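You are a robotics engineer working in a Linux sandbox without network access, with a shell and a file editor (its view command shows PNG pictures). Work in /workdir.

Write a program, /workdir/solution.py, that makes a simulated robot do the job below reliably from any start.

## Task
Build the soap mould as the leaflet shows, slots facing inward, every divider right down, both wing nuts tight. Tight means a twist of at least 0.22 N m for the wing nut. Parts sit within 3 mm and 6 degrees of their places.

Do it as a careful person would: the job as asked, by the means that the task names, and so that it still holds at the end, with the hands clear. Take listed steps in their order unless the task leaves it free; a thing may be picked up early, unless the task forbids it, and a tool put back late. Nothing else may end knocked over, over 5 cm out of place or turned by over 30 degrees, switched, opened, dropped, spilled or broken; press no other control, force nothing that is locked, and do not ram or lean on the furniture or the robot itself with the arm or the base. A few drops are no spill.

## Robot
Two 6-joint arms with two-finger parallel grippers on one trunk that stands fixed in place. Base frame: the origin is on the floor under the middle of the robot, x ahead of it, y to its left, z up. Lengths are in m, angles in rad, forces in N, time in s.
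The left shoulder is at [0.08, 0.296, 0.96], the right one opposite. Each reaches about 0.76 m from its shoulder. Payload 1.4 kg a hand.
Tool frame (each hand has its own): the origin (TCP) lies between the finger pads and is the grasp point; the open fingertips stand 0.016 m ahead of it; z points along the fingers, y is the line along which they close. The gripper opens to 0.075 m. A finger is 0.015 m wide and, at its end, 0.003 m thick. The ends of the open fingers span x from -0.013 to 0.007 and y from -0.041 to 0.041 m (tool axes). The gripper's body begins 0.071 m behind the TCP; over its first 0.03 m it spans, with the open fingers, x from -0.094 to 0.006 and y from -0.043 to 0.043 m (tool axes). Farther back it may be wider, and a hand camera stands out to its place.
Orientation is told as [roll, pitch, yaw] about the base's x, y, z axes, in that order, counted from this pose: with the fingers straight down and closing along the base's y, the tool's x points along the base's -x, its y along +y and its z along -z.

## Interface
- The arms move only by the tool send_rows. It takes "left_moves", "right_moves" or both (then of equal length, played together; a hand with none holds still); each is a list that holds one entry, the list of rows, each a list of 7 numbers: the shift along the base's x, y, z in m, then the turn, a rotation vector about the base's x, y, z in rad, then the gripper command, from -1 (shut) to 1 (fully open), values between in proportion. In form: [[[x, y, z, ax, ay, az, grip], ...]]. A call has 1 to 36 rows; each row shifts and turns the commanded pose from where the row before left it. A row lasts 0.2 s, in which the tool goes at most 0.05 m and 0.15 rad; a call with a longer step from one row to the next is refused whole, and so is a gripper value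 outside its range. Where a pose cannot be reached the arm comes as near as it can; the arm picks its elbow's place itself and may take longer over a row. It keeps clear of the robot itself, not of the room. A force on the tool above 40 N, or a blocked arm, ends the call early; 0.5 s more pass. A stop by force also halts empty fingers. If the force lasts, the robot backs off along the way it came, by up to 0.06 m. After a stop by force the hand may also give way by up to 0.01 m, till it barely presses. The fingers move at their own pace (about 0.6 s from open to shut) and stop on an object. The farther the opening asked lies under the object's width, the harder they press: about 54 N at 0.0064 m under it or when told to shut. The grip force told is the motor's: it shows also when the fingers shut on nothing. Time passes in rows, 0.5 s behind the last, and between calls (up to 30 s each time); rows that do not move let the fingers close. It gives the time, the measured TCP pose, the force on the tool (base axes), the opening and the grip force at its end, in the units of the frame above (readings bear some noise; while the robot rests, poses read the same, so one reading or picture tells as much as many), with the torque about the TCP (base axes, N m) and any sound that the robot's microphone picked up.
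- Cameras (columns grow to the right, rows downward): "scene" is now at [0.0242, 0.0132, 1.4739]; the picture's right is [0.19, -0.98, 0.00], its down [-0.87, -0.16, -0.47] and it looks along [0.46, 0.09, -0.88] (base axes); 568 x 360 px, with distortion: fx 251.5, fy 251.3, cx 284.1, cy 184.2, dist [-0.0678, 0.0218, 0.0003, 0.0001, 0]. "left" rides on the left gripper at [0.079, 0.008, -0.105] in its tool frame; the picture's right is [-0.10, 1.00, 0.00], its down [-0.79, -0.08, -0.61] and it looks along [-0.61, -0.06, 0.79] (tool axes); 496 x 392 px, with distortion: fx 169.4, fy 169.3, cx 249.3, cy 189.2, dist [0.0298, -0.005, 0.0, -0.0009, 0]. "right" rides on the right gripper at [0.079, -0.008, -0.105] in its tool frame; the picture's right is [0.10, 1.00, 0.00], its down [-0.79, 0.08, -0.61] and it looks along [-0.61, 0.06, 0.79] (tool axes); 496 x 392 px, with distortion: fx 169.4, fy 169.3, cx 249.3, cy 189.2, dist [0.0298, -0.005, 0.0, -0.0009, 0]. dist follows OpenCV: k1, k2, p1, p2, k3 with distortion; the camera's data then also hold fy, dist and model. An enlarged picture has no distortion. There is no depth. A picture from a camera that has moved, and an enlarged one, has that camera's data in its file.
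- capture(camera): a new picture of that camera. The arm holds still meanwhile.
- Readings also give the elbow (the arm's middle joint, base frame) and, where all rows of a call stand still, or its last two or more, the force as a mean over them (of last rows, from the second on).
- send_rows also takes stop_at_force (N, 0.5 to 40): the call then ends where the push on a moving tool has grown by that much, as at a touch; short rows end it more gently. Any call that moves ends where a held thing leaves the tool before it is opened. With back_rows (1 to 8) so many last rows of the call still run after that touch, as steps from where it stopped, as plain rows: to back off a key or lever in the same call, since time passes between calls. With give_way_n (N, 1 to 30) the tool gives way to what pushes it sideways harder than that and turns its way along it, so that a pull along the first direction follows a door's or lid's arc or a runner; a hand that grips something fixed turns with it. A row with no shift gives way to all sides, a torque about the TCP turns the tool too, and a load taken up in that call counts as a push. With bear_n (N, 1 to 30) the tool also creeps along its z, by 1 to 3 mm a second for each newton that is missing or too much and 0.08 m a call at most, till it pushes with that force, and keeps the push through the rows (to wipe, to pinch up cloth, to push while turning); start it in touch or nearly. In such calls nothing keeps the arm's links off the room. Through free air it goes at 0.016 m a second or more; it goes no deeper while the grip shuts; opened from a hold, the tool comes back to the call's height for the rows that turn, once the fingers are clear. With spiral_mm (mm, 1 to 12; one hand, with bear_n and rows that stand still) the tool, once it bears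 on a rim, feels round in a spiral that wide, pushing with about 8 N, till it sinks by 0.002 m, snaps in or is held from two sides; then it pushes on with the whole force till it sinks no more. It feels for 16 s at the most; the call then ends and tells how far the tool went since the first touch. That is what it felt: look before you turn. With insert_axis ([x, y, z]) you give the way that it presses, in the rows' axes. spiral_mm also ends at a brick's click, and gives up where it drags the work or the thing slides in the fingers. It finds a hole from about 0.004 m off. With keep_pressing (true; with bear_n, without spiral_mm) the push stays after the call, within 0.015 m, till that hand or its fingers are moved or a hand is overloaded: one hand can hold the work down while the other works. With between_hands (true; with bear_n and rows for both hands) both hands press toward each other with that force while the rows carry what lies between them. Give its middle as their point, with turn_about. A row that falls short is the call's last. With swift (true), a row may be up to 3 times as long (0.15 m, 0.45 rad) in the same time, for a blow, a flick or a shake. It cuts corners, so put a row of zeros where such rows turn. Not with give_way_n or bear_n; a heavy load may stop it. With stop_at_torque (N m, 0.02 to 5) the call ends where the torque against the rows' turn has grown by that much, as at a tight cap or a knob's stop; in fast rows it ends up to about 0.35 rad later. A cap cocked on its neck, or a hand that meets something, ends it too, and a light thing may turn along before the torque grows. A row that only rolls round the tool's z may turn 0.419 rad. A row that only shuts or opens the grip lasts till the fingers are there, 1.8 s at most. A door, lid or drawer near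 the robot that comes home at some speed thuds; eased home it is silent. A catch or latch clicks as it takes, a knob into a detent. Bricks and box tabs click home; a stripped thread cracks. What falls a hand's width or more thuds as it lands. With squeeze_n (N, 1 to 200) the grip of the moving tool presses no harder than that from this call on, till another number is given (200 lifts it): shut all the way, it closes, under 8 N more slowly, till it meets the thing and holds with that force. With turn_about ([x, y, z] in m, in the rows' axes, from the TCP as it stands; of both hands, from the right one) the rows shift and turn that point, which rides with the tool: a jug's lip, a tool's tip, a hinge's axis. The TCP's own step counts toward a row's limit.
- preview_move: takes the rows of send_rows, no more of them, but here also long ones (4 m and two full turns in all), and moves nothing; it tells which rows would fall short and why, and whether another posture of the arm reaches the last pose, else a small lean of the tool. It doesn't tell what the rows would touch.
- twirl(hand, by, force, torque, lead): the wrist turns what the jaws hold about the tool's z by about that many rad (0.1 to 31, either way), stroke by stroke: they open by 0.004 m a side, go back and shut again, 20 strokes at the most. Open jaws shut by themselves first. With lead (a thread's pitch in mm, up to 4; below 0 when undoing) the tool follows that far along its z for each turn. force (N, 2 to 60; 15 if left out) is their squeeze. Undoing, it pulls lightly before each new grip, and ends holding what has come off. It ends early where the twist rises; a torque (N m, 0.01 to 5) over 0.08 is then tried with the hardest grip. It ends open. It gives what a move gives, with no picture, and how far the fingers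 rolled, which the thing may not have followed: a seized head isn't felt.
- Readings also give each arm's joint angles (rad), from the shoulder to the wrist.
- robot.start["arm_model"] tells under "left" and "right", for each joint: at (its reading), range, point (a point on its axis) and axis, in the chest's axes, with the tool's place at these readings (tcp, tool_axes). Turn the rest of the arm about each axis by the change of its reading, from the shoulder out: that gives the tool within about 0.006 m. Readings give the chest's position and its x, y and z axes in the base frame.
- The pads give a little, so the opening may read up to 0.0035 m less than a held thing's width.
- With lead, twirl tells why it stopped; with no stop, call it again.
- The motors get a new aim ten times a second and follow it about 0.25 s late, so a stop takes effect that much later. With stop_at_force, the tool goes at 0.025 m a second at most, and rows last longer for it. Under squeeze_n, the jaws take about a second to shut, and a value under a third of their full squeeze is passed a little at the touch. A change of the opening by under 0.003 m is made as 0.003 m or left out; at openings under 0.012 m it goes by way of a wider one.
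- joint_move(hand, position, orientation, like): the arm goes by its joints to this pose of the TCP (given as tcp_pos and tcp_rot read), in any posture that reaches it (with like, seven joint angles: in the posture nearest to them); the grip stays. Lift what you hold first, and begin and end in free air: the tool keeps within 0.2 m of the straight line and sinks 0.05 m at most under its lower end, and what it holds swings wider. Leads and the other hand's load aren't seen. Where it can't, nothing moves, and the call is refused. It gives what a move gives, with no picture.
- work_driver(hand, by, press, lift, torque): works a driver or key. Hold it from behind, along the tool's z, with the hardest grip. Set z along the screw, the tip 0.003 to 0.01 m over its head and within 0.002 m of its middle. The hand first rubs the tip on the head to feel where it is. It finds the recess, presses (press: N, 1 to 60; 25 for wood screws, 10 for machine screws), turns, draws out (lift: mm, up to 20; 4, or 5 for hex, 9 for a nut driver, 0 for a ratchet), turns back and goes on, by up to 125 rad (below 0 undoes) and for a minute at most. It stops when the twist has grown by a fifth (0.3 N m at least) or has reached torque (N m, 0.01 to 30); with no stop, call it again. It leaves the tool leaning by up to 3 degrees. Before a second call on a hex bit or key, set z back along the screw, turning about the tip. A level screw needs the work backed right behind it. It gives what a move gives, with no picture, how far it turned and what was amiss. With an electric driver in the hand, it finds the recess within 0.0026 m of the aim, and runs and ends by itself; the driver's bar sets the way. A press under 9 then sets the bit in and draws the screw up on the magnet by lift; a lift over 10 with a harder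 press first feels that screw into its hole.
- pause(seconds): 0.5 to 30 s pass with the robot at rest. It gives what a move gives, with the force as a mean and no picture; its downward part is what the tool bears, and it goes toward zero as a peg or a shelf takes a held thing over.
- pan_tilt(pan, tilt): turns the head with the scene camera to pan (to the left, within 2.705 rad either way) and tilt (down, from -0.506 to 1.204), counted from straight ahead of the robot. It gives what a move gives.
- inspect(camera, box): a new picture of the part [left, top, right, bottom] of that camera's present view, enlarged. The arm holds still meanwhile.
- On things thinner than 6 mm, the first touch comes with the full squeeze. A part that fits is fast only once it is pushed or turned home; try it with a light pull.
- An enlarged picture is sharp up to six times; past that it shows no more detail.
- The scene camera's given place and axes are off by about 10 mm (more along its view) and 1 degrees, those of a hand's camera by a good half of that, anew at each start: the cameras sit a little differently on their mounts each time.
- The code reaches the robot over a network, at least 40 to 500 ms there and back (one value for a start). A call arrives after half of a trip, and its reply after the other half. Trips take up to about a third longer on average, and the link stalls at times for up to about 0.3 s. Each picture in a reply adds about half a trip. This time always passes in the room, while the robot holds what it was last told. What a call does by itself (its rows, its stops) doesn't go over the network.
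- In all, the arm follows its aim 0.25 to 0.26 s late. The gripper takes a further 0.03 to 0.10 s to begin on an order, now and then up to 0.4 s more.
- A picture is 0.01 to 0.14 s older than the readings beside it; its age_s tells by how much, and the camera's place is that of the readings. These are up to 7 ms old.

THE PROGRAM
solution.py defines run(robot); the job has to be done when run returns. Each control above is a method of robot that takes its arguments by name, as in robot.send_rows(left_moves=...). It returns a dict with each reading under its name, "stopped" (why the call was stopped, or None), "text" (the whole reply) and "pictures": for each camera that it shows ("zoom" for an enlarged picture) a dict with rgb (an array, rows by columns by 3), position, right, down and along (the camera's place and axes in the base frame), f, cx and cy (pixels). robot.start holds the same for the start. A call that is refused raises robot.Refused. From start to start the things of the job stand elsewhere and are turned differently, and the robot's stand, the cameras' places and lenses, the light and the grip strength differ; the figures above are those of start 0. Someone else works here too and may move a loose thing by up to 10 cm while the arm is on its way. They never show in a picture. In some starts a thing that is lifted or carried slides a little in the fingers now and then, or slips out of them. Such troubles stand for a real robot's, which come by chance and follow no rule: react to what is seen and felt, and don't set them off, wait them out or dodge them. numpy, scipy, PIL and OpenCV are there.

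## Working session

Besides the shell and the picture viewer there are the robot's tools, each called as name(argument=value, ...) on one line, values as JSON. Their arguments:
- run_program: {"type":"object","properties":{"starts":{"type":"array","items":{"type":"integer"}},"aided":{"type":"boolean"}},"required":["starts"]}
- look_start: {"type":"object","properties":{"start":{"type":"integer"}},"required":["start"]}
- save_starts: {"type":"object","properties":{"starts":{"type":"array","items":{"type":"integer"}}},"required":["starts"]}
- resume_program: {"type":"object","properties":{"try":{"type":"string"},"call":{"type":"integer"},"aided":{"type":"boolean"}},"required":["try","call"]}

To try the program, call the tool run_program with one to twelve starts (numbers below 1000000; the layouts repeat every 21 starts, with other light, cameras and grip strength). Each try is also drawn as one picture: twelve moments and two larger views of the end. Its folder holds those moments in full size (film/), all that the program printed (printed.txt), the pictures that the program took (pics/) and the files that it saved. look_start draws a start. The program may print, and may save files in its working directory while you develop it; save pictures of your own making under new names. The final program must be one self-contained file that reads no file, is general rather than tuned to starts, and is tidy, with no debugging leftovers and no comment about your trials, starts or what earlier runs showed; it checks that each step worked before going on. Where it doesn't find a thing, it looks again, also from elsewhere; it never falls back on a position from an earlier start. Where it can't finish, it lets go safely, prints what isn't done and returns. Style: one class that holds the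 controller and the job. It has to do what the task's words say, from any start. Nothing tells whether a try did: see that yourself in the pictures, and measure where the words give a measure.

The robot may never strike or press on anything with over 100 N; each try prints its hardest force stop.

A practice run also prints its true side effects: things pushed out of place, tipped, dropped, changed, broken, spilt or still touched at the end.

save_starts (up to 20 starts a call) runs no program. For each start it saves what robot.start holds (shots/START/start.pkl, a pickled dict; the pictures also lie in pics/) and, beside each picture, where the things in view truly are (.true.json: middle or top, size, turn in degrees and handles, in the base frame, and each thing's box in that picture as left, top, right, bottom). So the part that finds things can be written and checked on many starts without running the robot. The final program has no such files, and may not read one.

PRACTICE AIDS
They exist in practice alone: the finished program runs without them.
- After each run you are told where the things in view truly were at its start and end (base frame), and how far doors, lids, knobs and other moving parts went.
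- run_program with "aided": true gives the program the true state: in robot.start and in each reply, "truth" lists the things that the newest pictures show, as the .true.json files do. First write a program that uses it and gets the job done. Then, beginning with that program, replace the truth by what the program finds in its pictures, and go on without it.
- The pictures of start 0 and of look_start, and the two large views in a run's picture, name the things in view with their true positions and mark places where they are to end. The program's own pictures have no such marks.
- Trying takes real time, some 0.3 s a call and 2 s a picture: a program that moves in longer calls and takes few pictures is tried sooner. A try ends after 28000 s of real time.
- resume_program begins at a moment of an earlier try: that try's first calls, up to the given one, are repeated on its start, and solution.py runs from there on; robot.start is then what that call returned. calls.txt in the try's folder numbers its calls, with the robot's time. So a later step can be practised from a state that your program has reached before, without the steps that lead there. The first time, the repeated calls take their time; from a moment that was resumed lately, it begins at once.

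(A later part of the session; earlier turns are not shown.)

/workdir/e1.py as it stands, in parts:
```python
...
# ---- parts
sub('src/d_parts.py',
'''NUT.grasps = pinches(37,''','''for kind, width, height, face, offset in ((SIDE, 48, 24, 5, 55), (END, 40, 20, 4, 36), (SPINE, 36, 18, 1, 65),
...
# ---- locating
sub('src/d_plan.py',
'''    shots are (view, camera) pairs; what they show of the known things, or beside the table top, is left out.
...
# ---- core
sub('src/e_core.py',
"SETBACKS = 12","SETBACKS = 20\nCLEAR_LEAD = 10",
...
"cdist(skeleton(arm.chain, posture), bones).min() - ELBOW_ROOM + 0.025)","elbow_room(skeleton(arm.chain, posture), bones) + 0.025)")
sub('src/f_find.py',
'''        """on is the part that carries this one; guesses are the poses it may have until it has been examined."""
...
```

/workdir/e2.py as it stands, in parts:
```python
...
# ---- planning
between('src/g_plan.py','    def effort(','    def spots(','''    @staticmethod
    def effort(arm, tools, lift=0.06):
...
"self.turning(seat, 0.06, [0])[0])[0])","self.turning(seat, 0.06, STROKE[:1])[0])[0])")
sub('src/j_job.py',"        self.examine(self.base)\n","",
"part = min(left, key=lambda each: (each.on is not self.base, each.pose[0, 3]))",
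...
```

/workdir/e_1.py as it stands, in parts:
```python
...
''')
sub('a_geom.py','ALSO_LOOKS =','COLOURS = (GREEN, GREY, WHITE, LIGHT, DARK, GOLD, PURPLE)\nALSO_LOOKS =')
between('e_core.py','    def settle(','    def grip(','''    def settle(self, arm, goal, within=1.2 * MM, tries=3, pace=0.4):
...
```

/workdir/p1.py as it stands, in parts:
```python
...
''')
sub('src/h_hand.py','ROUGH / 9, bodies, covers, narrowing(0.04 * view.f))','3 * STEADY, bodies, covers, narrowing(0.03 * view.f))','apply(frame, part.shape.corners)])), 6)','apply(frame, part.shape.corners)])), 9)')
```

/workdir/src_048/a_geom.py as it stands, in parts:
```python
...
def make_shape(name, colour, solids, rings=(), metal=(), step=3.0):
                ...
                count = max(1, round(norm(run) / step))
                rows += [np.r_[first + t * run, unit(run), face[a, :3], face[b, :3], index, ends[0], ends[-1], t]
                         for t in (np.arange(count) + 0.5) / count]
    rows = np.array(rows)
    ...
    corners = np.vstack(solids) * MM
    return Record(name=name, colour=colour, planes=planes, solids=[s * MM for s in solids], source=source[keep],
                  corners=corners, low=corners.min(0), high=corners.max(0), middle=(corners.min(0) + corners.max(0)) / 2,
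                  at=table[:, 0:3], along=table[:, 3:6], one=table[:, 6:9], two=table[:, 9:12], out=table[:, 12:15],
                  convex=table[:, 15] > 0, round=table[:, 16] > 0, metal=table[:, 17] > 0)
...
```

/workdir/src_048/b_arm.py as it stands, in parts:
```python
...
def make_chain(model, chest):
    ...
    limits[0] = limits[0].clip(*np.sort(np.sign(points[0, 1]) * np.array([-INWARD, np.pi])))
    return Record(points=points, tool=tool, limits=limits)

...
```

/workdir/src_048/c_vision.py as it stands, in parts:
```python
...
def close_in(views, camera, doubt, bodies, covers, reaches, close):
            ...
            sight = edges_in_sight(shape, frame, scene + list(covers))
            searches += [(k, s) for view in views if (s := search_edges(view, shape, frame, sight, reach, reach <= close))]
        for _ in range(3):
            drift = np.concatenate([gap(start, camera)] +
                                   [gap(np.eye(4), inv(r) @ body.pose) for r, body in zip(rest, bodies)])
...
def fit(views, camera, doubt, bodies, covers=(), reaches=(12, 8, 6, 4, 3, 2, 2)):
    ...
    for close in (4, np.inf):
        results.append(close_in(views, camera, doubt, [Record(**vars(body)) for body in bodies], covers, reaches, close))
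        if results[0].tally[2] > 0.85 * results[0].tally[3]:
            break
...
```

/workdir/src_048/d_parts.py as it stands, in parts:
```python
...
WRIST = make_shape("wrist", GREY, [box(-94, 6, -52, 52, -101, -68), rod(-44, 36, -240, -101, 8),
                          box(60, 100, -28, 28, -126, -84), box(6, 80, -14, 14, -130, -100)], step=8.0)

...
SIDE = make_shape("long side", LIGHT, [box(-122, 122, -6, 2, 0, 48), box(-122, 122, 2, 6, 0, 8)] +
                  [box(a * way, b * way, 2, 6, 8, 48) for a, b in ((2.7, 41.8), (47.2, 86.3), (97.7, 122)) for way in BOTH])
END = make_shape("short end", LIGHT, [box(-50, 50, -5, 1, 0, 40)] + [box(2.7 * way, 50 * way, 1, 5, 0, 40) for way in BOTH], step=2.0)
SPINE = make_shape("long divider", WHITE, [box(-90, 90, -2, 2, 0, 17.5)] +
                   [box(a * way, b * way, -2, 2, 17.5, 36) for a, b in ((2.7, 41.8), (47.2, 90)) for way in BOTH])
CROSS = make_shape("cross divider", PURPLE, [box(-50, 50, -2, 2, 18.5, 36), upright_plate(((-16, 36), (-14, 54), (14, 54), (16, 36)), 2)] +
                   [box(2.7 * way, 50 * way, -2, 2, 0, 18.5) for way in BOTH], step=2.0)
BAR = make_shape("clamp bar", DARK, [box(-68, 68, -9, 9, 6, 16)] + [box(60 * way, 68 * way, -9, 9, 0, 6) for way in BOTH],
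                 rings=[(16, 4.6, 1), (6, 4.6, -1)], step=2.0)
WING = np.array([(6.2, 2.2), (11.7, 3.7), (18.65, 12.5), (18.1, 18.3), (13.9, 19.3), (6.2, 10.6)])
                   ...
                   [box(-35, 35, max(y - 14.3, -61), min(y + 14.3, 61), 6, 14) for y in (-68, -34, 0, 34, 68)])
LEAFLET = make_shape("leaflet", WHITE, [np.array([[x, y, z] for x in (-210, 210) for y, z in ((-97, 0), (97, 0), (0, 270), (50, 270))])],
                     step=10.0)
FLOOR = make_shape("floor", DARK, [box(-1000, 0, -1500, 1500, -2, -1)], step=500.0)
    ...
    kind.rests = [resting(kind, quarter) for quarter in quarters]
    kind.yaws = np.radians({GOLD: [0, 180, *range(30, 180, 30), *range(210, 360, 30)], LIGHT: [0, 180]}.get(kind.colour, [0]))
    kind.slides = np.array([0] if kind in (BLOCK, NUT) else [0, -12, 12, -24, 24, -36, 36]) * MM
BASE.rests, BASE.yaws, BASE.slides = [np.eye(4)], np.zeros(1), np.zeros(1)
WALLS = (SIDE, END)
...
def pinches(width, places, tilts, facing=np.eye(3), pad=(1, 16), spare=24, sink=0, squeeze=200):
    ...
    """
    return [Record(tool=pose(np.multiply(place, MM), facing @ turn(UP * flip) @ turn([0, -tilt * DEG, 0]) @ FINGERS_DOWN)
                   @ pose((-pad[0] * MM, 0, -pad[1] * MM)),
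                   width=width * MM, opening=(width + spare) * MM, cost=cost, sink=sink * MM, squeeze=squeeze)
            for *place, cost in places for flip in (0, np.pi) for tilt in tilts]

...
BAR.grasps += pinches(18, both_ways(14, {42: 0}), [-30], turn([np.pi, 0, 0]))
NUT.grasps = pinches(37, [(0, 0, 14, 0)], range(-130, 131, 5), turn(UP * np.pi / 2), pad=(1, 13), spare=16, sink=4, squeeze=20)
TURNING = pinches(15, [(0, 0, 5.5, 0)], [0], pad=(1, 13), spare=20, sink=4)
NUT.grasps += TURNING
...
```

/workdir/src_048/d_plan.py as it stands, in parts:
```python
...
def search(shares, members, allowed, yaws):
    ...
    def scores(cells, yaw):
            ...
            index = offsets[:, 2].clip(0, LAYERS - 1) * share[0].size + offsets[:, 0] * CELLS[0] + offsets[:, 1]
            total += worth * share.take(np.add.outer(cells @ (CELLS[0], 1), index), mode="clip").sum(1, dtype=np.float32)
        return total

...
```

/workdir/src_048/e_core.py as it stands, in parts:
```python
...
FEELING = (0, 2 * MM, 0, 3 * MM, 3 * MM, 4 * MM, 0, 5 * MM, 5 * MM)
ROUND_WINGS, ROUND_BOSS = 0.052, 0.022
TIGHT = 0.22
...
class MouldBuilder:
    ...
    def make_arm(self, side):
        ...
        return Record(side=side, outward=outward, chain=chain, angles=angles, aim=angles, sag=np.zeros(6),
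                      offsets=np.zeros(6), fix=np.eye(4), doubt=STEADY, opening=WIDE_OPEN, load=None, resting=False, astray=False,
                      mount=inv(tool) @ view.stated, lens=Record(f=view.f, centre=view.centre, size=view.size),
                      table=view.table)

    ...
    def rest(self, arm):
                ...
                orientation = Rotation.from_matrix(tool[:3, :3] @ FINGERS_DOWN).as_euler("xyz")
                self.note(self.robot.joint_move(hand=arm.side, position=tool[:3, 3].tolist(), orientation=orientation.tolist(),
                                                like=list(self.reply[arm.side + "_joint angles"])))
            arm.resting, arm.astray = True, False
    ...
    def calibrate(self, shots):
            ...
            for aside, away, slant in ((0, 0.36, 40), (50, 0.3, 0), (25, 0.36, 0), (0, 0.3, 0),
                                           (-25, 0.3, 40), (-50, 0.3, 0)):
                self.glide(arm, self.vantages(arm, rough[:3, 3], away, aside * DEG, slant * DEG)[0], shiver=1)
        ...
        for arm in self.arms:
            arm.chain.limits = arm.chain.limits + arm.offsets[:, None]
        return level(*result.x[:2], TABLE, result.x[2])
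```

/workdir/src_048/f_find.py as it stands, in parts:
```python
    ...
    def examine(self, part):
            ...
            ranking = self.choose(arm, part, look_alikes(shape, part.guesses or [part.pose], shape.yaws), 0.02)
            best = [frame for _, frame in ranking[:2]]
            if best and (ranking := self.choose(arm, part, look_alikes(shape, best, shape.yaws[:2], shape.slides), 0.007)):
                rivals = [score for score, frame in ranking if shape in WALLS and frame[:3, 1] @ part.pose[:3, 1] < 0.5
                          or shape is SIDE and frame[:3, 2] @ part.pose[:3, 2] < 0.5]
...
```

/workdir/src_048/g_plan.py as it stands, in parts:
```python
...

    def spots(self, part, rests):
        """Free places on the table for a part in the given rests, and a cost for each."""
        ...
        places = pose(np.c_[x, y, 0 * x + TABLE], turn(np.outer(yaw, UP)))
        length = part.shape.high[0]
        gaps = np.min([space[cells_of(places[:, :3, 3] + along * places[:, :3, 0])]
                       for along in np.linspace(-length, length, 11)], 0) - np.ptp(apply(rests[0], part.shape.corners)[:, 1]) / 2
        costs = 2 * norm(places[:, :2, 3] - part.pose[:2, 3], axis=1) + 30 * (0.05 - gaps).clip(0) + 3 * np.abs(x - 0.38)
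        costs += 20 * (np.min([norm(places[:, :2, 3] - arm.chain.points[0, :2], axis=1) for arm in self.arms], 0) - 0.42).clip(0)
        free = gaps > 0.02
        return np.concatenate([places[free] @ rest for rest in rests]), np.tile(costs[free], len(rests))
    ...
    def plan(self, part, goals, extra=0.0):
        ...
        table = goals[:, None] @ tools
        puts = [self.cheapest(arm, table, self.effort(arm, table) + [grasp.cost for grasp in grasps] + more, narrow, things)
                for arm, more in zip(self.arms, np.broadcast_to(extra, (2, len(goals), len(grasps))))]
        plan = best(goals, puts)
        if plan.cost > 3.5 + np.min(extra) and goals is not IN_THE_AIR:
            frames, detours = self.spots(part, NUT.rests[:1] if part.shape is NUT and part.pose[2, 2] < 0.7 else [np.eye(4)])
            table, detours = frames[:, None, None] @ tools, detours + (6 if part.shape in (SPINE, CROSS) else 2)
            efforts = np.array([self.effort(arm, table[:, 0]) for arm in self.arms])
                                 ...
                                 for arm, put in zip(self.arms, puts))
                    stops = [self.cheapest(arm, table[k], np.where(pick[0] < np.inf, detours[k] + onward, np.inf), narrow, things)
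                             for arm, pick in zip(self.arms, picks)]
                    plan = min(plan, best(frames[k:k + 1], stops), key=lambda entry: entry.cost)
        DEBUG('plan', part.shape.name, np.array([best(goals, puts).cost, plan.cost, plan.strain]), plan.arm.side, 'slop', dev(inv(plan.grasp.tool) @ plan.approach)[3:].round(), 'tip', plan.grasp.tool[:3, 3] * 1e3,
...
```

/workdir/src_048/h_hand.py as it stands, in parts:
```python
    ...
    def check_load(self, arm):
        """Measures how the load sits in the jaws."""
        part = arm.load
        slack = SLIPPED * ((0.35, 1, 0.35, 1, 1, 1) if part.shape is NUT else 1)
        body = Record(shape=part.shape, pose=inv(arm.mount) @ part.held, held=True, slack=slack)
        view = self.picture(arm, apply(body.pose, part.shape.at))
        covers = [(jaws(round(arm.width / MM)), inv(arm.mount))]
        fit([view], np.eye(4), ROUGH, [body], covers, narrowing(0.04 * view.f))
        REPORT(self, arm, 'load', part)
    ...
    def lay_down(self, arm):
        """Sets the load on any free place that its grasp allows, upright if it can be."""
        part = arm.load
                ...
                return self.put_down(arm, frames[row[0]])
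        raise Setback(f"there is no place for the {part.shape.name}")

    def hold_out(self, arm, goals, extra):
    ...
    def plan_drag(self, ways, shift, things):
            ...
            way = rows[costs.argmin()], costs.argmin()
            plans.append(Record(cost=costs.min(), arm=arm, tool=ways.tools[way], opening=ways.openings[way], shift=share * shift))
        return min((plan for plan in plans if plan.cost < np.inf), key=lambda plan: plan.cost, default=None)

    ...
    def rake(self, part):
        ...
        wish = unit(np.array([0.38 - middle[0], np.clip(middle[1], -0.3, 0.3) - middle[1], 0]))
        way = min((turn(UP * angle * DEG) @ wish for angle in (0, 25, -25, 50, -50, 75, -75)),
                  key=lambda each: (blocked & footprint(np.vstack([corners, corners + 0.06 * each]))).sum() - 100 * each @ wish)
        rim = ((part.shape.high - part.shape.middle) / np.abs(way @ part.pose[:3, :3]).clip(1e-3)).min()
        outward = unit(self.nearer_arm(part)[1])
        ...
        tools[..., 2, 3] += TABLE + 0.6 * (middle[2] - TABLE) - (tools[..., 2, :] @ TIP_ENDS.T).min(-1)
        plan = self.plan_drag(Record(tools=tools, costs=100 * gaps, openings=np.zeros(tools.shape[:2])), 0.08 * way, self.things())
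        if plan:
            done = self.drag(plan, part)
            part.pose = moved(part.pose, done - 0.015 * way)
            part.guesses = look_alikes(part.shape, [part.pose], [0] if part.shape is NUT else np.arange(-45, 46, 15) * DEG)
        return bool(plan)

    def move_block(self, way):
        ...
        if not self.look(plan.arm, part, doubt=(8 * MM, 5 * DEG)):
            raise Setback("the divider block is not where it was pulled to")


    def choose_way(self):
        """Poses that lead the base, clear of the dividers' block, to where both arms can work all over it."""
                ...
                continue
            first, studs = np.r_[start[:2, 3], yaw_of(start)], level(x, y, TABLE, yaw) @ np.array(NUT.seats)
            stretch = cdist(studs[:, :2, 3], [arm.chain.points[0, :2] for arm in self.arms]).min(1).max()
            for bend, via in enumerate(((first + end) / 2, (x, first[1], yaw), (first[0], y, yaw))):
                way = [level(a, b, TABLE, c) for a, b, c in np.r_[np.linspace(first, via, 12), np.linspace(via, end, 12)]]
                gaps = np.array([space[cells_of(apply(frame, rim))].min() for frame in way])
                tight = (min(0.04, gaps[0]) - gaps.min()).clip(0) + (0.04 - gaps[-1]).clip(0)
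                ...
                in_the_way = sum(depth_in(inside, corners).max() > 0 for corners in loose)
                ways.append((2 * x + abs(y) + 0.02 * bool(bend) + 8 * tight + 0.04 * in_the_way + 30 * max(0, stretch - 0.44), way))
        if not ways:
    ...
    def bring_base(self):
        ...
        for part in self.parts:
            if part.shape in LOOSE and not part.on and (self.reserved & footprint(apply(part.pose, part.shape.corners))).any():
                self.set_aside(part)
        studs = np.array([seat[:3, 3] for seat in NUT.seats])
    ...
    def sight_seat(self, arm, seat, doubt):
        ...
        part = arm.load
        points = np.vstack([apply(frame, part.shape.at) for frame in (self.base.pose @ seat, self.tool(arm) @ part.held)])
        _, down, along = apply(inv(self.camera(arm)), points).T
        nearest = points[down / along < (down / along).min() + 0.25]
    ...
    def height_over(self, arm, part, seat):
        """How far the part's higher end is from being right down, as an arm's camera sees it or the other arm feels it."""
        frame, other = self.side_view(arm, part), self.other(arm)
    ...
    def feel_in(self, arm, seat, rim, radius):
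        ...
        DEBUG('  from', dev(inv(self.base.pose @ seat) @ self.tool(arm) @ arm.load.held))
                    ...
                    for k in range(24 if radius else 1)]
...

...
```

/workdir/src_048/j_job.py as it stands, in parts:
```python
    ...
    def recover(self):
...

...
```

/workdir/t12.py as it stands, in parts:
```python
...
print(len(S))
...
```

```bash
cd /workdir && cat > e_2.py <<'E'
from ed import *
sub('a_geom.py',
'''    return Record(name=name, colour=colour, planes=planes, solids=[s * MM for s in solids], source=source[keep],
                  corners=corners, low=corners.min(0), high=corners.max(0), middle=(corners.min(0) + corners.max(0)) / 2,
''','''    low, high = corners.min(0), corners.max(0)
    return Record(name=name, colour=colour, planes=planes, solids=[s * MM for s in solids],
                  corners=corners, low=low, high=high, middle=(low + high) / 2,
''',
'''face[b, :3], index, ends[0], ends[-1], t]
''','''face[b, :3], index]
''',
'''    return Record(points=points, tool=tool, limits=limits)''','''    return Record(points=points, tool=tool, limits=limits, read_limits=limits)''')
sub('c_vision.py',
'''            searches += [(k, s) for view in views if (s := search_edges(view, shape, frame, sight, reach, reach <= close))]
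''','''            searches += [(k, s) for view in views
                         if (s := search_edges(view, shape, frame, sight, reach, reach <= close))]
''',
'''        results.append(close_in(views, camera, doubt, [Record(**vars(body)) for body in bodies], covers, reaches, close))
''','''        copies = [Record(**vars(body)) for body in bodies]
        results.append(close_in(views, camera, doubt, copies, covers, reaches, close))
''')
sub('d_parts.py',
'''                          box(60, 100, -28''','''                                   box(60, 100, -28''',
'''                  [box(a * way, b * way, 2, 6, 8, 48) for a, b in ((2.7, 41.8), (47.2, 86.3), (97.7, 122)) for way in BOTH])
''','''                  [box(a * way, b * way, 2, 6, 8, 48)
                   for a, b in ((2.7, 41.8), (47.2, 86.3), (97.7, 122)) for way in BOTH])
''',
'''0, 40)] + [box(2.7 * way''','''0, 40)] +
                 [box(2.7 * way''',
'''[box(-50, 50, -2, 2, 18.5, 36), upright_plate(((-16''','''[box(-50, 50, -2, 2, 18.5, 36)] +
                   [upright_plate(((-16''',
'''6, 16)] + [box(60 * way, 68 * way, -9, 9, 0, 6) for way in BOTH],
                 rings=[(16, 4.6, 1), (6, 4.6, -1)], step=2.0)''','''6, 16)] +
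                 [box(60 * way, 68 * way, -9, 9, 0, 6) for way in BOTH], rings=[(16, 4.6, 1), (6, 4.6, -1)], step=2.0)''',
'''LEAFLET = make_shape("leaflet", WHITE, [np.array([[x, y, z] for x in (-210, 210) for y, z in ((-97, 0), (97, 0), (0, 270), (50, 270))])],
                     step=10.0)''','''EASEL = ((-97, 0), (97, 0), (0, 270), (50, 270))
LEAFLET = make_shape("leaflet", WHITE, [np.array([[x, y, z] for x in (-210, 210) for y, z in EASEL])], step=10.0)''',
'''    kind.yaws = np.radians({GOLD: [0, 180, *range(30, 180, 30), *range(210, 360, 30)], LIGHT: [0, 180]}.get(kind.colour, [0]))
''','''    kind.yaws = np.radians([0, 180] if kind.colour == LIGHT else [0])
''',
'''BASE.rests, BASE.yaws''','''NUT.yaws = np.radians([0, 180, *range(30, 180, 30), *range(210, 360, 30)])
BASE.rests, BASE.yaws''',
'''    return [Record(tool=pose(np.multiply(place, MM), facing @ turn(UP * flip) @ turn([0, -tilt * DEG, 0]) @ FINGERS_DOWN)
                   @ pose((-pad[0] * MM, 0, -pad[1] * MM)),
''','''    hands = [facing @ turn(UP * flip) @ turn([0, -tilt * DEG, 0]) for flip in (0, np.pi) for tilt in tilts]
    return [Record(tool=pose(np.multiply(place, MM), axes @ FINGERS_DOWN) @ pose((-pad[0] * MM, 0, -pad[1] * MM)),
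''',
'''            for *place, cost in places for flip in (0, np.pi) for tilt in tilts]''','''            for *place, cost in places for axes in hands]''',
'''turn(UP * np.pi / 2), pad=(1, 13), spare=16''','''turn(UP * np.pi / 2),
                     pad=(1, 13), spare=16''')
sub('d_plan.py',
'''            total += worth * share.take(np.add.outer(cells @ (CELLS[0], 1), index), mode="clip").sum(1, dtype=np.float32)
''','''            values = share.take(np.add.outer(cells @ (CELLS[0], 1), index), mode="clip")
            total += worth * values.sum(1, dtype=np.float32)
''')
sub('e_core.py',
'''load=None, resting=False, astray=False,
                      mount=inv(tool) @ view.stated, lens=Record(f=view.f, centre=view.centre, size=view.size),
                      table=view.table)''','''load=None,
                      resting=False, astray=False, mount=inv(tool) @ view.stated, table=view.table,
                      lens=Record(f=view.f, centre=view.centre, size=view.size))''',
'''                self.note(self.robot.joint_move(hand=arm.side, position=tool[:3, 3].tolist(), orientation=orientation.tolist(),
                                                like=list(self.reply[arm.side + "_joint angles"])))''',
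'''                self.note(self.robot.joint_move(hand=arm.side, like=list(self.reply[arm.side + "_joint angles"]),
                                                position=tool[:3, 3].tolist(), orientation=orientation.tolist()))''',
'''                                           (-25, 0.3, 40)''','''                                       (-25, 0.3, 40)''',
'''arm.chain.limits = arm.chain.limits + arm''','''arm.chain.limits = arm.chain.read_limits + arm''')
sub('f_find.py',
'''            best = [frame for _, frame in ranking[:2]]
            if best and (ranking := self.choose(arm, part, look_alikes(shape, best, shape.yaws[:2], shape.slides), 0.007)):
''','''            best = look_alikes(shape, [frame for _, frame in ranking[:2]], shape.yaws[:2], shape.slides)
            if best and (ranking := self.choose(arm, part, best, 0.007)):
''')
sub('g_plan.py',
'''        length = part.shape.high[0]
''','''        length, width = part.shape.high[0], np.ptp(apply(rests[0], part.shape.corners)[:, 1])
''',
'''11)], 0) - np.ptp(apply(rests[0], part.shape.corners)[:, 1]) / 2
        costs = 2 * norm(places[:, :2, 3] - part.pose[:2, 3], axis=1) + 30 * (0.05 - gaps).clip(0) + 3 * np.abs(x - 0.38)
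        costs += 20 * (np.min([norm(places[:, :2, 3] - arm.chain.points[0, :2], axis=1) for arm in self.arms], 0) - 0.42).clip(0)
''','''11)], 0) - width / 2
        costs = (2 * norm(places[:, :2, 3] - part.pose[:2, 3], axis=1) + 30 * (0.05 - gaps).clip(0)
                 + 3 * np.abs(x - 0.38) + 20 * (self.stretch(places) - 0.42).clip(0))
''',
'''    def spots(self, part, rests):''','''    def stretch(self, frames):
        """How far each of some places is from the nearer shoulder, seen from above."""
        return cdist(frames[:, :2, 3], [arm.chain.points[0, :2] for arm in self.arms]).min(1)

    def spots(self, part, rests):''',
'''        puts = [self.cheapest(arm, table, self.effort(arm, table) + [grasp.cost for grasp in grasps] + more, narrow, things)
                for arm, more in zip(self.arms, np.broadcast_to(extra, (2, len(goals), len(grasps))))]
''','''        extras = np.broadcast_to(extra, (2, len(goals), len(grasps))) + [grasp.cost for grasp in grasps]
        puts = [self.cheapest(arm, table, self.effort(arm, table) + more, narrow, things)
                for arm, more in zip(self.arms, extras)]
''',
'''            frames, detours = self.spots(part, NUT.rests[:1] if part.shape is NUT and part.pose[2, 2] < 0.7 else [np.eye(4)])
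''','''            on_its_side = part.shape is NUT and part.pose[2, 2] < 0.7
            frames, detours = self.spots(part, NUT.rests[:1] if on_its_side else [np.eye(4)])
''',
'''                    stops = [self.cheapest(arm, table[k], np.where(pick[0] < np.inf, detours[k] + onward, np.inf), narrow, things)
                             for arm, pick in zip(self.arms, picks)]
''','''                    costs = [np.where(pick[0] < np.inf, detours[k] + onward, np.inf) for pick in picks]
                    stops = [self.cheapest(arm, table[k], cost, narrow, things) for arm, cost in zip(self.arms, costs)]
''')
sub('h_hand.py',
'''        part = arm.load
        for rests in ([np.eye(4)], part.shape.rests):
            frames, costs = self.spots(part, rests)
            frames = raised(frames, max(0, -apply(rests[0] @ inv(part.held), jaws(round(arm.width / MM)).corners)[:, 2].min()))
            cost, row = self.cheapest(arm, (frames @ inv(part.held))[:, None], costs[:, None], [arm.width + RELEASE], self.things())
''','''        part, tool = arm.load, inv(arm.load.held)
        fingers = apply(tool, jaws(round(arm.width / MM)).corners)
        for rests in ([np.eye(4)], part.shape.rests):
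            frames, costs = self.spots(part, rests)
            frames = raised(frames, max(0, -apply(rests[0], fingers)[:, 2].min()))
            cost, row = self.cheapest(arm, frames[:, None] @ tool, costs[:, None], [arm.width + RELEASE], self.things())
''',
'''opening=ways.openings[way], shift=share * shift))''','''opening=ways.openings[way],
                                shift=share * shift))''',
'''        way = min((turn(UP * angle * DEG) @ wish for angle in (0, 25, -25, 50, -50, 75, -75)),
                  key=lambda each: (blocked & footprint(np.vstack([corners, corners + 0.06 * each]))).sum() - 100 * each @ wish)
''','''        ways = turn(np.outer((0, 25, -25, 50, -50, 75, -75), UP * DEG)) @ wish
        swept = [(blocked & footprint(np.vstack([corners, corners + 0.06 * each]))).sum() for each in ways]
        way = ways[np.argmin(swept - 100 * ways @ wish)]
''',
'''        plan = self.plan_drag(Record(tools=tools, costs=100 * gaps, openings=np.zeros(tools.shape[:2])), 0.08 * way, self.things())
''','''        ways_in = Record(tools=tools, costs=100 * gaps, openings=np.zeros(tools.shape[:2]))
        plan = self.plan_drag(ways_in, 0.08 * way, self.things())
''',
'''            part.guesses = look_alikes(part.shape, [part.pose], [0] if part.shape is NUT else np.arange(-45, 46, 15) * DEG)
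''','''            yaws = [0] if part.shape is NUT else np.arange(-45, 46, 15) * DEG
            part.guesses = look_alikes(part.shape, [part.pose], yaws)
''',
'''pulled to")


    def choose_way''','''pulled to")

    def choose_way''',
'''            first, studs = np.r_[start[:2, 3], yaw_of(start)], level(x, y, TABLE, yaw) @ np.array(NUT.seats)
            stretch = cdist(studs[:, :2, 3], [arm.chain.points[0, :2] for arm in self.arms]).min(1).max()
''','''            first, studs = np.r_[start[:2, 3], yaw_of(start)], level(x, y, TABLE, yaw) @ np.array(NUT.seats)
            remote = 2 * x + abs(y) + 30 * max(0, self.stretch(studs).max() - 0.44)
''',
'''                way = [level(a, b, TABLE, c) for a, b, c in np.r_[np.linspace(first, via, 12), np.linspace(via, end, 12)]]
''','''                stages = np.r_[np.linspace(first, via, 12), np.linspace(via, end, 12)]
                way = [level(a, b, TABLE, c) for a, b, c in stages]
''',
'''ways.append((2 * x + abs(y) + 0.02 * bool(bend) + 8 * tight + 0.04 * in_the_way + 30 * max(0, stretch - 0.44), way))''',
'''ways.append((remote + 0.02 * bool(bend) + 8 * tight + 0.04 * in_the_way, way))''',
'''            if part.shape in LOOSE and not part.on and (self.reserved & footprint(apply(part.pose, part.shape.corners))).any():
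''','''            in_the_way = (self.reserved & footprint(apply(part.pose, part.shape.corners))).any()
            if part.shape in LOOSE and not part.on and in_the_way:
''',
'''        points = np.vstack([apply(frame, part.shape.at) for frame in (self.base.pose @ seat, self.tool(arm) @ part.held)])
''','''        frames = self.base.pose @ seat, self.tool(arm) @ part.held
        points = np.vstack([apply(frame, part.shape.at) for frame in frames])
''',
'''"""How far the part's higher end is from being right down, as an arm's camera sees it or the other arm feels it."""''',
'''"""How far the part's higher end is from being right down, as an arm sees it or the other one feels it."""''',
'''        circling = [self.over_seat(arm, seat, rim - 0.004, radius * np.sin(k * np.pi / 24) * np.array([np.cos(k), np.sin(k)]))
                    for k in range(24 if radius else 1)]
''','''        circling = [self.over_seat(arm, seat, rim - 0.004, radius * spot) for spot in SPIRAL[:None if radius else 1]]
''')
sub('e_core.py','''ROUND_WINGS, ROUND_BOSS''','''SPIRAL = np.array([np.sin(k * np.pi / 24) * np.array([np.cos(k), np.sin(k)]) for k in range(24)])
ROUND_WINGS, ROUND_BOSS''')
sub('j_job.py',
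'''            self.base.done = norm(apply(self.base.pose, BASE.corners) - apply(self.workplace, BASE.corners), axis=1).max() < 0.04
''','''            self.base.done = norm(apply(self.base.pose - self.workplace, BASE.corners), axis=1).max() < 0.04
''')
E
python3 e_2.py; grep -n "\.source" src/*.py x/dbg.py; python3 build.py && awk 'length>120 {print FNR": "length": "$0}' solution.py; python3 names.py; sed -n 1,12p src/b_arm.py | head -3; grep -n "read_limits" src/*.py
```

```text
!! a_geom.py 0 matches:     return Record(points=points, tool=tool, limits=limits)
unused most in make_shape
unused index in make_shape
unused first in make_shape
unused ticks in spaced
unused sight in close_in
unused cuts in jaws
unused way in jaws
unused hands in pinches
unused count in patches
unused x in map_table
unused y in map_table
unused near in locate
unused rest in locate
unused start in slide
unused loads in things
unused best in calibrate
unused base in misfit
unused guess in choose
unused spin in ways_in
unused space in spots
unused bones in beside_holder
unused narrow in plan
unused onward in plan
unused corners in rake
unused blocked in rake
unused space in choose_way
unused other in watch
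unused placed in free_seats
missing attrs set() unused methods {'build', '__init__'}
unused globals ['_']


# ------------------------------------------------------------------ arms
src/e_core.py:301:            arm.chain.limits = arm.chain.read_limits + arm.offsets[:, None]
```

```bash
cd /workdir && python3 - <<'E'
from ed import *
sub('b_arm.py','''    return Record(points=points, tool=tool, limits=limits)''','''    return Record(points=points, tool=tool, limits=limits, read_limits=limits)''')
sub('h_hand.py','''        raise Setback(f"there is no place for the {part.shape.name}")
''','''        height = apply(self.tool(arm) @ part.held, part.shape.corners)[:, 2].min() - TABLE
        self.slide(arm, raised(self.tool(arm), -height), pace=0.15, stop_at_force=10)
        self.let_go(arm)
''','''"""Sets the load on any free place that its grasp allows, upright if it can be."""''','''"""Sets the load on a free place that its grasp allows, upright if it can be, or else straight down."""''')
E
python3 build.py x/e9.py
cat > lay.py <<'E'
from st import *
import re,os
def stocks():
    out={}
    for d in sorted(glob.glob('/workdir/runs/04[78]_start*')):
        run,st=int(d.split('/')[-1][:3]),int(d.split('start')[-1])
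        try: t=open(d+'/printed.txt').read()
        except: continue
        mm=re.search(r'== saved stock call (\d+)',t)
        if mm and os.path.exists(f'{d}/state{mm[1]}.pkl'): out[st%21]=(run,st,int(mm[1]))
    return out
if __name__=='__main__':
    for k,v in sorted(stocks().items()):
        m=load(*v); C=m.floor[1]; ps=[p for p in m.parts if not p.on]
        g=min(clearance(a.shape,a.pose,b.shape,b.pose,0.1) for a in m.parts for b in m.parts if a.number<b.number and (a.on or a) is not (b.on or b))
        print(k,'corner',(C[:2,3]*100).round(),round(yaw_of(C)/DEG),'gap',round(g*1e3),' '.join('%s%d,%d,%d'%(p.shape.name[0]+p.shape.name[-1],*( (inv(C)@p.pose)[:2,3]*100),wrap(yaw_of(inv(C)@p.pose),np.pi)/DEG) for p in ps))
E
OMP_NUM_THREADS=1 python3 lay.py
```

```text
0 corner [ 27. -53.] 0 gap 17 lt52,54,79 be24,65,89 dk27,33,-58 le6,91,-88 le39,105,-2 cr8,65,48 cr27,93,-85 sd19,84,-31 sd36,80,-77 wt11,52,-20 wt16,37,-31
1 corner [ 18. -69.] -3 gap 17 lt55,66,83 be29,58,66 dk13,29,59 le15,89,83 le9,95,-84 cr7,57,-56 cr27,100,50 sd23,77,-7 sd22,87,65 wt7,15,11 wt6,40,-81
2 corner [ 22. -58.] 0 gap 24 lt55,69,82 be26,61,-66 dk26,33,74 le15,94,89 le11,102,-86 cr7,61,62 cr26,87,0 sd24,81,-8 sd31,97,-5 wt9,48,31 wt14,30,2
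3 corner [ 28. -56.] 1 gap 26 lt56,63,-84 be28,64,-79 dk26,30,-63 le7,107,87 le13,90,-82 cr9,66,72 cr28,100,77 sd24,88,23 sd35,85,-60 wt15,48,-80 wt7,25,71
4 corner [ 25. -52.] -1 gap 20 lt56,62,84 be31,70,-85 dk26,36,-73 le18,90,83 le11,100,-86 cr15,43,85 cr44,94,59 sd28,90,59 sd16,70,-73 wt16,55,-69 wt5,39,-43
5 corner [ 21. -69.] 0 gap 42 lt54,49,-83 be27,57,-87 dk26,28,75 le18,94,70 le9,93,79 cr10,68,58 cr36,102,63 sd41,85,-52 sd28,80,88 wt10,53,87 wt8,38,-31
6 corner [ 33. -55.] 1 gap 23 lt55,65,-83 be28,68,-80 dk21,31,-68 le8,98,87 le25,94,2 cr9,59,-26 cr23,104,-1 sd8,72,69 sd24,86,-8 wt14,51,34 wt9,35,22
7 corner [ 27. -67.] 0 gap 24 lt56,65,-87 be26,61,79 dk25,34,-73 le5,99,-77 le28,83,0 cr8,58,-70 cr33,94,84 sd5,74,48 sd20,90,35 wt10,15,32 wt9,27,-3
8 corner [ 27. -52.] 0 gap 23 lt54,68,-88 be19,64,-89 dk29,35,57 le5,80,73 le13,93,85 cr3,52,86 cr37,89,74 sd24,86,2 sd38,100,2 wt11,43,40 wt13,30,71
9 corner [ 30. -52.] -1 gap 19 lt50,58,-77 be22,62,84 dk24,33,-71 le6,95,73 le13,91,-86 cr5,64,-58 cr19,94,-82 sd32,96,-84 sd40,90,-86 wt9,21,27 wt9,37,78
10 corner [ 37. -68.] 0 gap 19 lt46,58,86 be9,56,87 dk26,31,83 le9,96,84 le16,91,-85 cr5,81,-85 cr31,88,-42 sd3,98,64 sd32,75,67 wt13,16,-29 wt13,29,15
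11 corner [ 37. -56.] 1 gap 26 lt55,57,-89 be28,63,-85 dk14,33,-65 le17,102,81 le5,95,-79 cr2,65,78 cr34,91,73 sd10,58,-73 sd12,80,-4 wt2,27,-61 wt2,42,-9
12 corner [ 19. -58.] -4 gap 23 lt53,57,-77 be24,63,-73 dk13,32,76 le3,80,82 le28,85,2 cr9,55,84 cr28,94,-34 sd25,108,12 sd40,101,87 wt9,43,-41 wt4,43,61
13 corner [ 33. -47.] 0 gap 27 lt53,52,83 be17,61,8 dk19,33,-63 le10,88,-81 le18,97,87 cr30,47,-4 cr25,92,-87 sd31,79,-72 sd36,99,78 wt4,25,77 wt3,40,27
14 corner [ 27. -53.] -1 gap 18 lt56,74,-82 be24,63,-85 dk24,35,-81 le7,93,64 le18,98,-77 cr7,62,-28 cr36,99,0 sd26,90,62 sd41,70,-88 wt11,45,-74 wt13,30,-36
15 corner [ 27. -67.] 0 gap 27 lt54,62,-87 be28,61,62 dk20,31,84 le6,104,74 le14,100,-84 cr9,65,64 cr25,101,-84 sd30,85,18 sd7,80,9 wt5,41,64 wt8,21,-49
16 corner [ 38. -61.] 1 gap 30 lt52,76,81 be23,64,-89 dk13,36,-60 le7,92,68 le17,100,82 cr9,69,-69 cr27,93,-83 sd35,79,-77 sd33,101,-80 wt6,50,-15 wt2,34,-31
17 corner [ 26. -67.] -1 gap 16 lt51,53,-88 be26,60,85 dk29,31,62 le4,88,-76 le13,94,85 cr6,56,-76 cr43,86,74 sd27,79,29 sd20,104,78 wt10,43,-52 wt5,34,82
18 corner [ 21. -62.] 3 gap 26 lt56,73,83 be27,62,-72 dk9,34,69 le6,96,71 le36,102,83 cr26,83,0 cr20,91,45 sd11,64,-63 sd17,111,60 wt9,19,3 wt9,48,-19
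19 corner [ 27. -62.] 0 gap 42 lt46,56,-88 be24,64,-89 dk20,31,-69 le27,112,-16 le18,94,-86 cr7,82,17 cr42,96,-45 sd4,96,43 sd31,87,-58 wt8,60,-70 wt6,41,-23
```

```bash
cd /workdir && cat > sim.py <<'E'
"""ideal-geometry dry run of the planner on made-up layouts: python3 sim.py FIRST LAST [-v]"""
import sys,time,traceback
from lay import *
import solution as S
V='-v' in sys.argv
if not V: S.DEBUG=lambda *a:None
S.SAVE=S.LAG=S.REPORT=lambda *a:None
ST=stocks(); MS={k:load(*v) for k,v in ST.items()}
class Sim(MouldBuilder):
    def log(s,t):
        t+=' @'+'>'.join(f.name for f in traceback.extract_stack()[3:-1] if f.name not in('send','glide','slide','work'))
        if t.split('|')[0] not in [n.split('|')[0] for n in s.notes[-3:]]: s.notes.append(t)
        if V: print('   !!',t)
    def send(s,arm,aims,**o):
        other=s.other(arm); bones=skeleton(other.chain,s.posture(other))
        for q in list(aims)[::-2]:
            T=forward(arm.chain,q+arm.offsets); r=inverse(arm.chain,T)[1]
            if r<-0.06: s.log('reach|%.2f %s'%(r,(q/DEG).round()))
            e=elbow_room(skeleton(arm.chain,q+arm.offsets),bones)
            if e<-0.015: s.log('elbows|%.3f'%e)
            if s.check:
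                for sh,fr in s.hand(T,arm.width,arm.load):
                    for th in s.things(*s.skip)+s.hand(s.tool(other),other.width):
                        c=clearance(sh,fr,*th,0.004)
                        if c<s.check: s.log('hit %s-%s|%.1f'%(sh.name,th[0].name,c*1e3))
        arm.aim=np.array(aims[-1]); arm.angles=arm.aim.copy(); arm.resting=False
        arm.width=arm.opening if arm.opening else s.w
    def travel(s,arm,goal,alone=True):
        old=s.check; s.check=0.003; arm.width=arm.opening or arm.width
        super().travel(arm,goal,alone); s.check=old
    def settle(s,arm,goal,*a,**k):
        m=super().settle(arm,goal,*a,**k)
        if m>0.002: s.log('settle|%.1f'%(m*1e3))
        return m
    def look(s,*a,**k): return True
    choose=look
    def examine(s,part): s.go_and_see(part,0); part.guesses=[]; return True
    def check_load(s,arm): pass
    def sight_seat(s,*a): pass
    def side_view(s,*a): pass
    def height_over(s,*a): return 0
    def feel_in(s,*a): pass
    def feel_bar(s,arm,seat): s.swivel(arm,seat,0.01,wrap(-yaw_of(seat),np.pi)); arm.doubt=STEADY/10
    def stroke(s,arm,seat,idle):
        super().stroke(arm,seat,idle); arm.load.thread=0; return len(idle)>2
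    def pick(s,plan,part):
        s.w=plan.grasp.width-1e-3; s.n['pick']+=1; s.strain.append((round(plan.strain,1),part.shape.name)); super().pick(plan,part)
    def take_nut(s,*a): s.w=0.014; super().take_nut(*a)
    def drag(s,plan,part):
        s.w=0.004; s.n['drag '+part.shape.name[:6]]+=1; return super().drag(plan,part)-unit(plan.shift)*(0.01 if part is s.base else 0.005)
    def watch(s,arm,*a):
        q=arm.angles; super().watch(arm,*a)
        if q is arm.angles: s.log('nowatch|')
    def insert(s,arm,seat):
        T=s.over_seat(arm,seat,0); s.ins.append((round(float(s.effort(arm,T)),1),arm.load.shape.name)); super().insert(arm,seat)
def make(seed):
    rng=np.random.default_rng(seed); ks=sorted(ST); m=load(*ST[ks[rng.integers(len(ks))]]); m.__class__=Sim
    C=m.floor[1]
    while True:
        placed=[m.parts[0]]
        for p in m.parts[1:]:
            if p.on: continue
            for t in range(60):
                o=MS[ks[rng.integers(len(ks))]]; q=o.parts[p.number]
                if p.shape in (SIDE,END,BAR,NUT): q=[x for x in o.parts if x.shape is p.shape][rng.integers(2)]
                T=C@inv(o.floor[1])@q.pose; T=about(T[:3,3],UP*rng.normal()*(5 if p.shape in(BASE,BLOCK,SIDE) else 40)*DEG,np.r_[rng.normal(size=2)*0.015,0])@T
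                ch=T@inv(p.pose)
                for g in m.group(p): g.pose=ch@g.pose
                if all(m.top[cells_of(apply(g.pose,g.shape.corners))].all() and all(clearance(g.shape,g.pose,b.shape,b.pose)>0.016 for b in placed) for g in m.group(p)): break
            else: break
            placed+=m.group(p)
        else: break
    import collections
    m.notes,m.check,m.skip,m.n,m.strain,m.ins,m.w=[],0,[],collections.Counter(),[],[],0
    m.recover=lambda:None
    return m
def draw(m,f):
    img=np.full((*CELLS[::-1],3),40,np.uint8); img[m.top]=(60,110,60)
    for p in m.parts:
        img[footprint(apply(p.pose,p.shape.corners))]={DARK:(30,60,120),LIGHT:(120,190,230),WHITE:(255,255,255),PURPLE:(200,80,160),GOLD:(0,220,255)}[p.shape.colour]
    for a in m.arms: cv2.circle(img,(int((a.chain.points[0,1]-CORNER[1])/CELL),int((a.chain.points[0,0]-CORNER[0])/CELL)),int(.48/CELL),(0,0,255))
    cv2.imwrite(f,img[::-1,::-1])
if __name__=='__main__':
  for seed in range(int(sys.argv[1]),int(sys.argv[2])+1):
    m=make(seed); t=time.time(); B0=m.block.pose.copy()
    if V: draw(m,'v/sim0.png')
    try: m.work(); res='ok'
    except Exception as e:
        res='FAIL %s @%s'%(e,'>'.join(f.name for f in traceback.extract_tb(sys.exc_info()[2])[2:]))
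    if V: draw(m,'v/sim1.png')
    print(seed,res,'%ds'%(time.time()-t),dict(m.n),'strain',max(m.strain,default=0),'ins',max(m.ins,default=0),'block %d'%(norm((m.block.pose-B0)[:3,3])*1e3),*['\n     '+n for n in m.notes[:6]],flush=True)
E
export OMP_NUM_THREADS=1; timeout 550 python3 sim.py 0 3 2>&1 | sed 's/np.float64//' | cut -c1-220
```

```text
0 ok 27s {'pick': 16, 'drag base': 5} strain ((1.5), 'long divider') ins (0.6, 'long side') block 0
1 ok 20s {'pick': 18, 'drag base': 1} strain ((6.0), 'clamp bar') ins (0.9, 'short end') block 0
2 ok 23s {'pick': 20, 'drag base': 5, 'drag cross ': 2} strain ((9.5), 'long divider') ins (1.5, 'short end') block 0
3 ok 19s {'pick': 17, 'drag base': 4} strain ((7.6), 'short end') ins (0.9, 'short end') block 0
```

```bash
cd /workdir && export OMP_NUM_THREADS=1; (python3 sim.py 4 75 > sim_a.txt 2>&1 &) ; python3 sim.py 76 150 > sim_b.txt 2>&1; sleep 5; cat sim_a.txt sim_b.txt | wc -l
```

```text
Still running in the background as job /tmp/bash_jobs.1000/360135a2cd2a (pid 4909).
```

```bash
cd /workdir && cat sim_a.txt sim_b.txt | grep -c "^[0-9]"; cat sim_a.txt sim_b.txt | sed 's/np.float64//' | grep -B1 -E "FAIL|^   " | grep -v "^--" | cut -c1-220 | head -70
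```

```text
92
14 ok 27s {'pick': 16, 'drag base': 4} strain ((4.6), 'short end') ins (1.4, 'short end') block 0
15 FAIL the base is out of reach @bring_base>pull_base>drag>drag 1s {'drag base': 2} strain 0 ins 0 block 0
24 ok 33s {'pick': 19, 'drag base': 5} strain ((2.4), 'long divider') ins (0.7, 'long divider') block 0
25 FAIL no grasp takes the short end to its place @fit_in>fetch 10s {'pick': 6, 'drag base': 4} strain ((4.3), 'short end') ins (1.0, 'short end') block 0
27 ok 27s {'pick': 18, 'drag base': 6} strain ((5.8), 'short end') ins (0.9, 'clamp bar') block 0
28 FAIL no grasp takes the clamp bar to its place @fit_in>fetch 12s {'pick': 11, 'drag base': 6} strain ((8.5), 'long divider') ins (1.6, 'short end') block 0
30 ok 30s {'pick': 16, 'drag base': 6} strain ((3.5), 'long side') ins (0.8, 'cross divider') block 0
31 FAIL no grasp takes the clamp bar to its place @fit_in>fetch 14s {'pick': 12, 'drag base': 6} strain ((3.0), 'short end') ins (0.9, 'short end') block 0
40 ok 21s {'pick': 18, 'drag base': 5, 'drag cross ': 2, 'drag clamp ': 1} strain ((14.0), 'long divider') ins (1.5, 'short end') block 0 
     reach|-0.11 [ 17.  74. -76.  94.  -9. -89.] @move_block>drag>drag>let_go>withdraw
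41 FAIL no grasp takes the clamp bar to its place @fit_in>fetch 13s {'pick': 11, 'drag base': 6} strain ((7.8), 'short end') ins (1.4, 'short end') block 0
43 ok 23s {'pick': 19, 'drag clamp ': 1, 'drag base': 6} strain ((8.6), 'short end') ins (1.2, 'long divider') block 0
44 FAIL no grasp takes the clamp bar to its place @fit_in>fetch 14s {'pick': 13, 'drag base': 7} strain ((7.9), 'long side') ins (1.1, 'cross divider') block 0 
     hit long side-base|1.5 @insert>insert>lower>line_up>travel>travel
77 ok 37s {'pick': 19, 'drag base': 3} strain ((1.1), 'wing nut') ins (1.8, 'short end') block 0 
     elbows|-0.017 @start_nut>lower>watch>watch>travel>travel
81 ok 28s {'pick': 16, 'drag base': 2} strain ((6.9), 'short end') ins (0.7, 'long side') block 0 
     elbows|-0.017 @start_nut>lower>watch>watch>travel>travel
83 ok 31s {'pick': 19, 'drag base': 5} strain ((10.1), 'short end') ins (1.0, 'short end') block 0
84 FAIL no grasp takes the clamp bar to its place @fit_in>fetch 12s {'pick': 12, 'drag base': 4} strain ((6.0), 'short end') ins (1.3, 'short end') block 0
87 ok 32s {'pick': 16, 'drag base': 4} strain ((5.6), 'short end') ins (1.0, 'clamp bar') block 0
88 FAIL no grasp takes the short end to its place @fit_in>fetch 10s {'pick': 5, 'drag base': 4} strain ((2.9), 'long side') ins (0.5, 'short end') block 0
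89 ok 31s {'pick': 20, 'drag base': 6} strain ((1.5), 'long divider') ins (1.0, 'clamp bar') block 0
90 FAIL no grasp takes the clamp bar to its place @fit_in>fetch 15s {'pick': 12, 'drag base': 6, 'drag cross ': 2, 'drag clamp ': 2} strain ((9.1), 'short end') ins (1.3, 'cross divider') block 0
102 ok 22s {'pick': 16, 'drag base': 6} strain ((4.5), 'short end') ins (0.7, 'cross divider') block 0
103 FAIL no grasp takes the short end to its place @bring_base>set_aside>fetch 3s {'pick': 1} strain ((0.3), 'clamp bar') ins 0 block 0
105 ok 31s {'pick': 19, 'drag base': 5} strain ((4.9), 'short end') ins (0.6, 'short end') block 0
106 FAIL no grasp takes the clamp bar to its place @fit_in>fetch 14s {'pick': 13, 'drag base': 4} strain ((5.1), 'short end') ins (1.0, 'short end') block 0
108 ok 28s {'pick': 17, 'drag base': 6} strain ((1.8), 'short end') ins (0.8, 'clamp bar') block 0
109 FAIL no grasp takes the clamp bar to its place @fit_in>fetch 15s {'drag base': 2, 'pick': 11, 'drag cross ': 2} strain ((10.4), 'short end') ins (1.1, 'short end') block 0
110 FAIL no grasp takes the short end to its place @bring_base>set_aside>fetch 2s {} strain 0 ins 0 block 0
111 ok 26s {'pick': 17, 'drag base': 6, 'drag clamp ': 2} strain ((8.1), 'long divider') ins (1.5, 'cross divider') block 0 
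     hit jaws-leaflet|2.3 @fetch>rake>drag>drag>approach>travel>travel
113 ok 36s {'pick': 20, 'drag base': 3} strain ((2.3), 'wing nut') ins (1.1, 'short end') block 0 
     elbows|-0.018 @start_nut>lower>watch>watch>travel>travel
```

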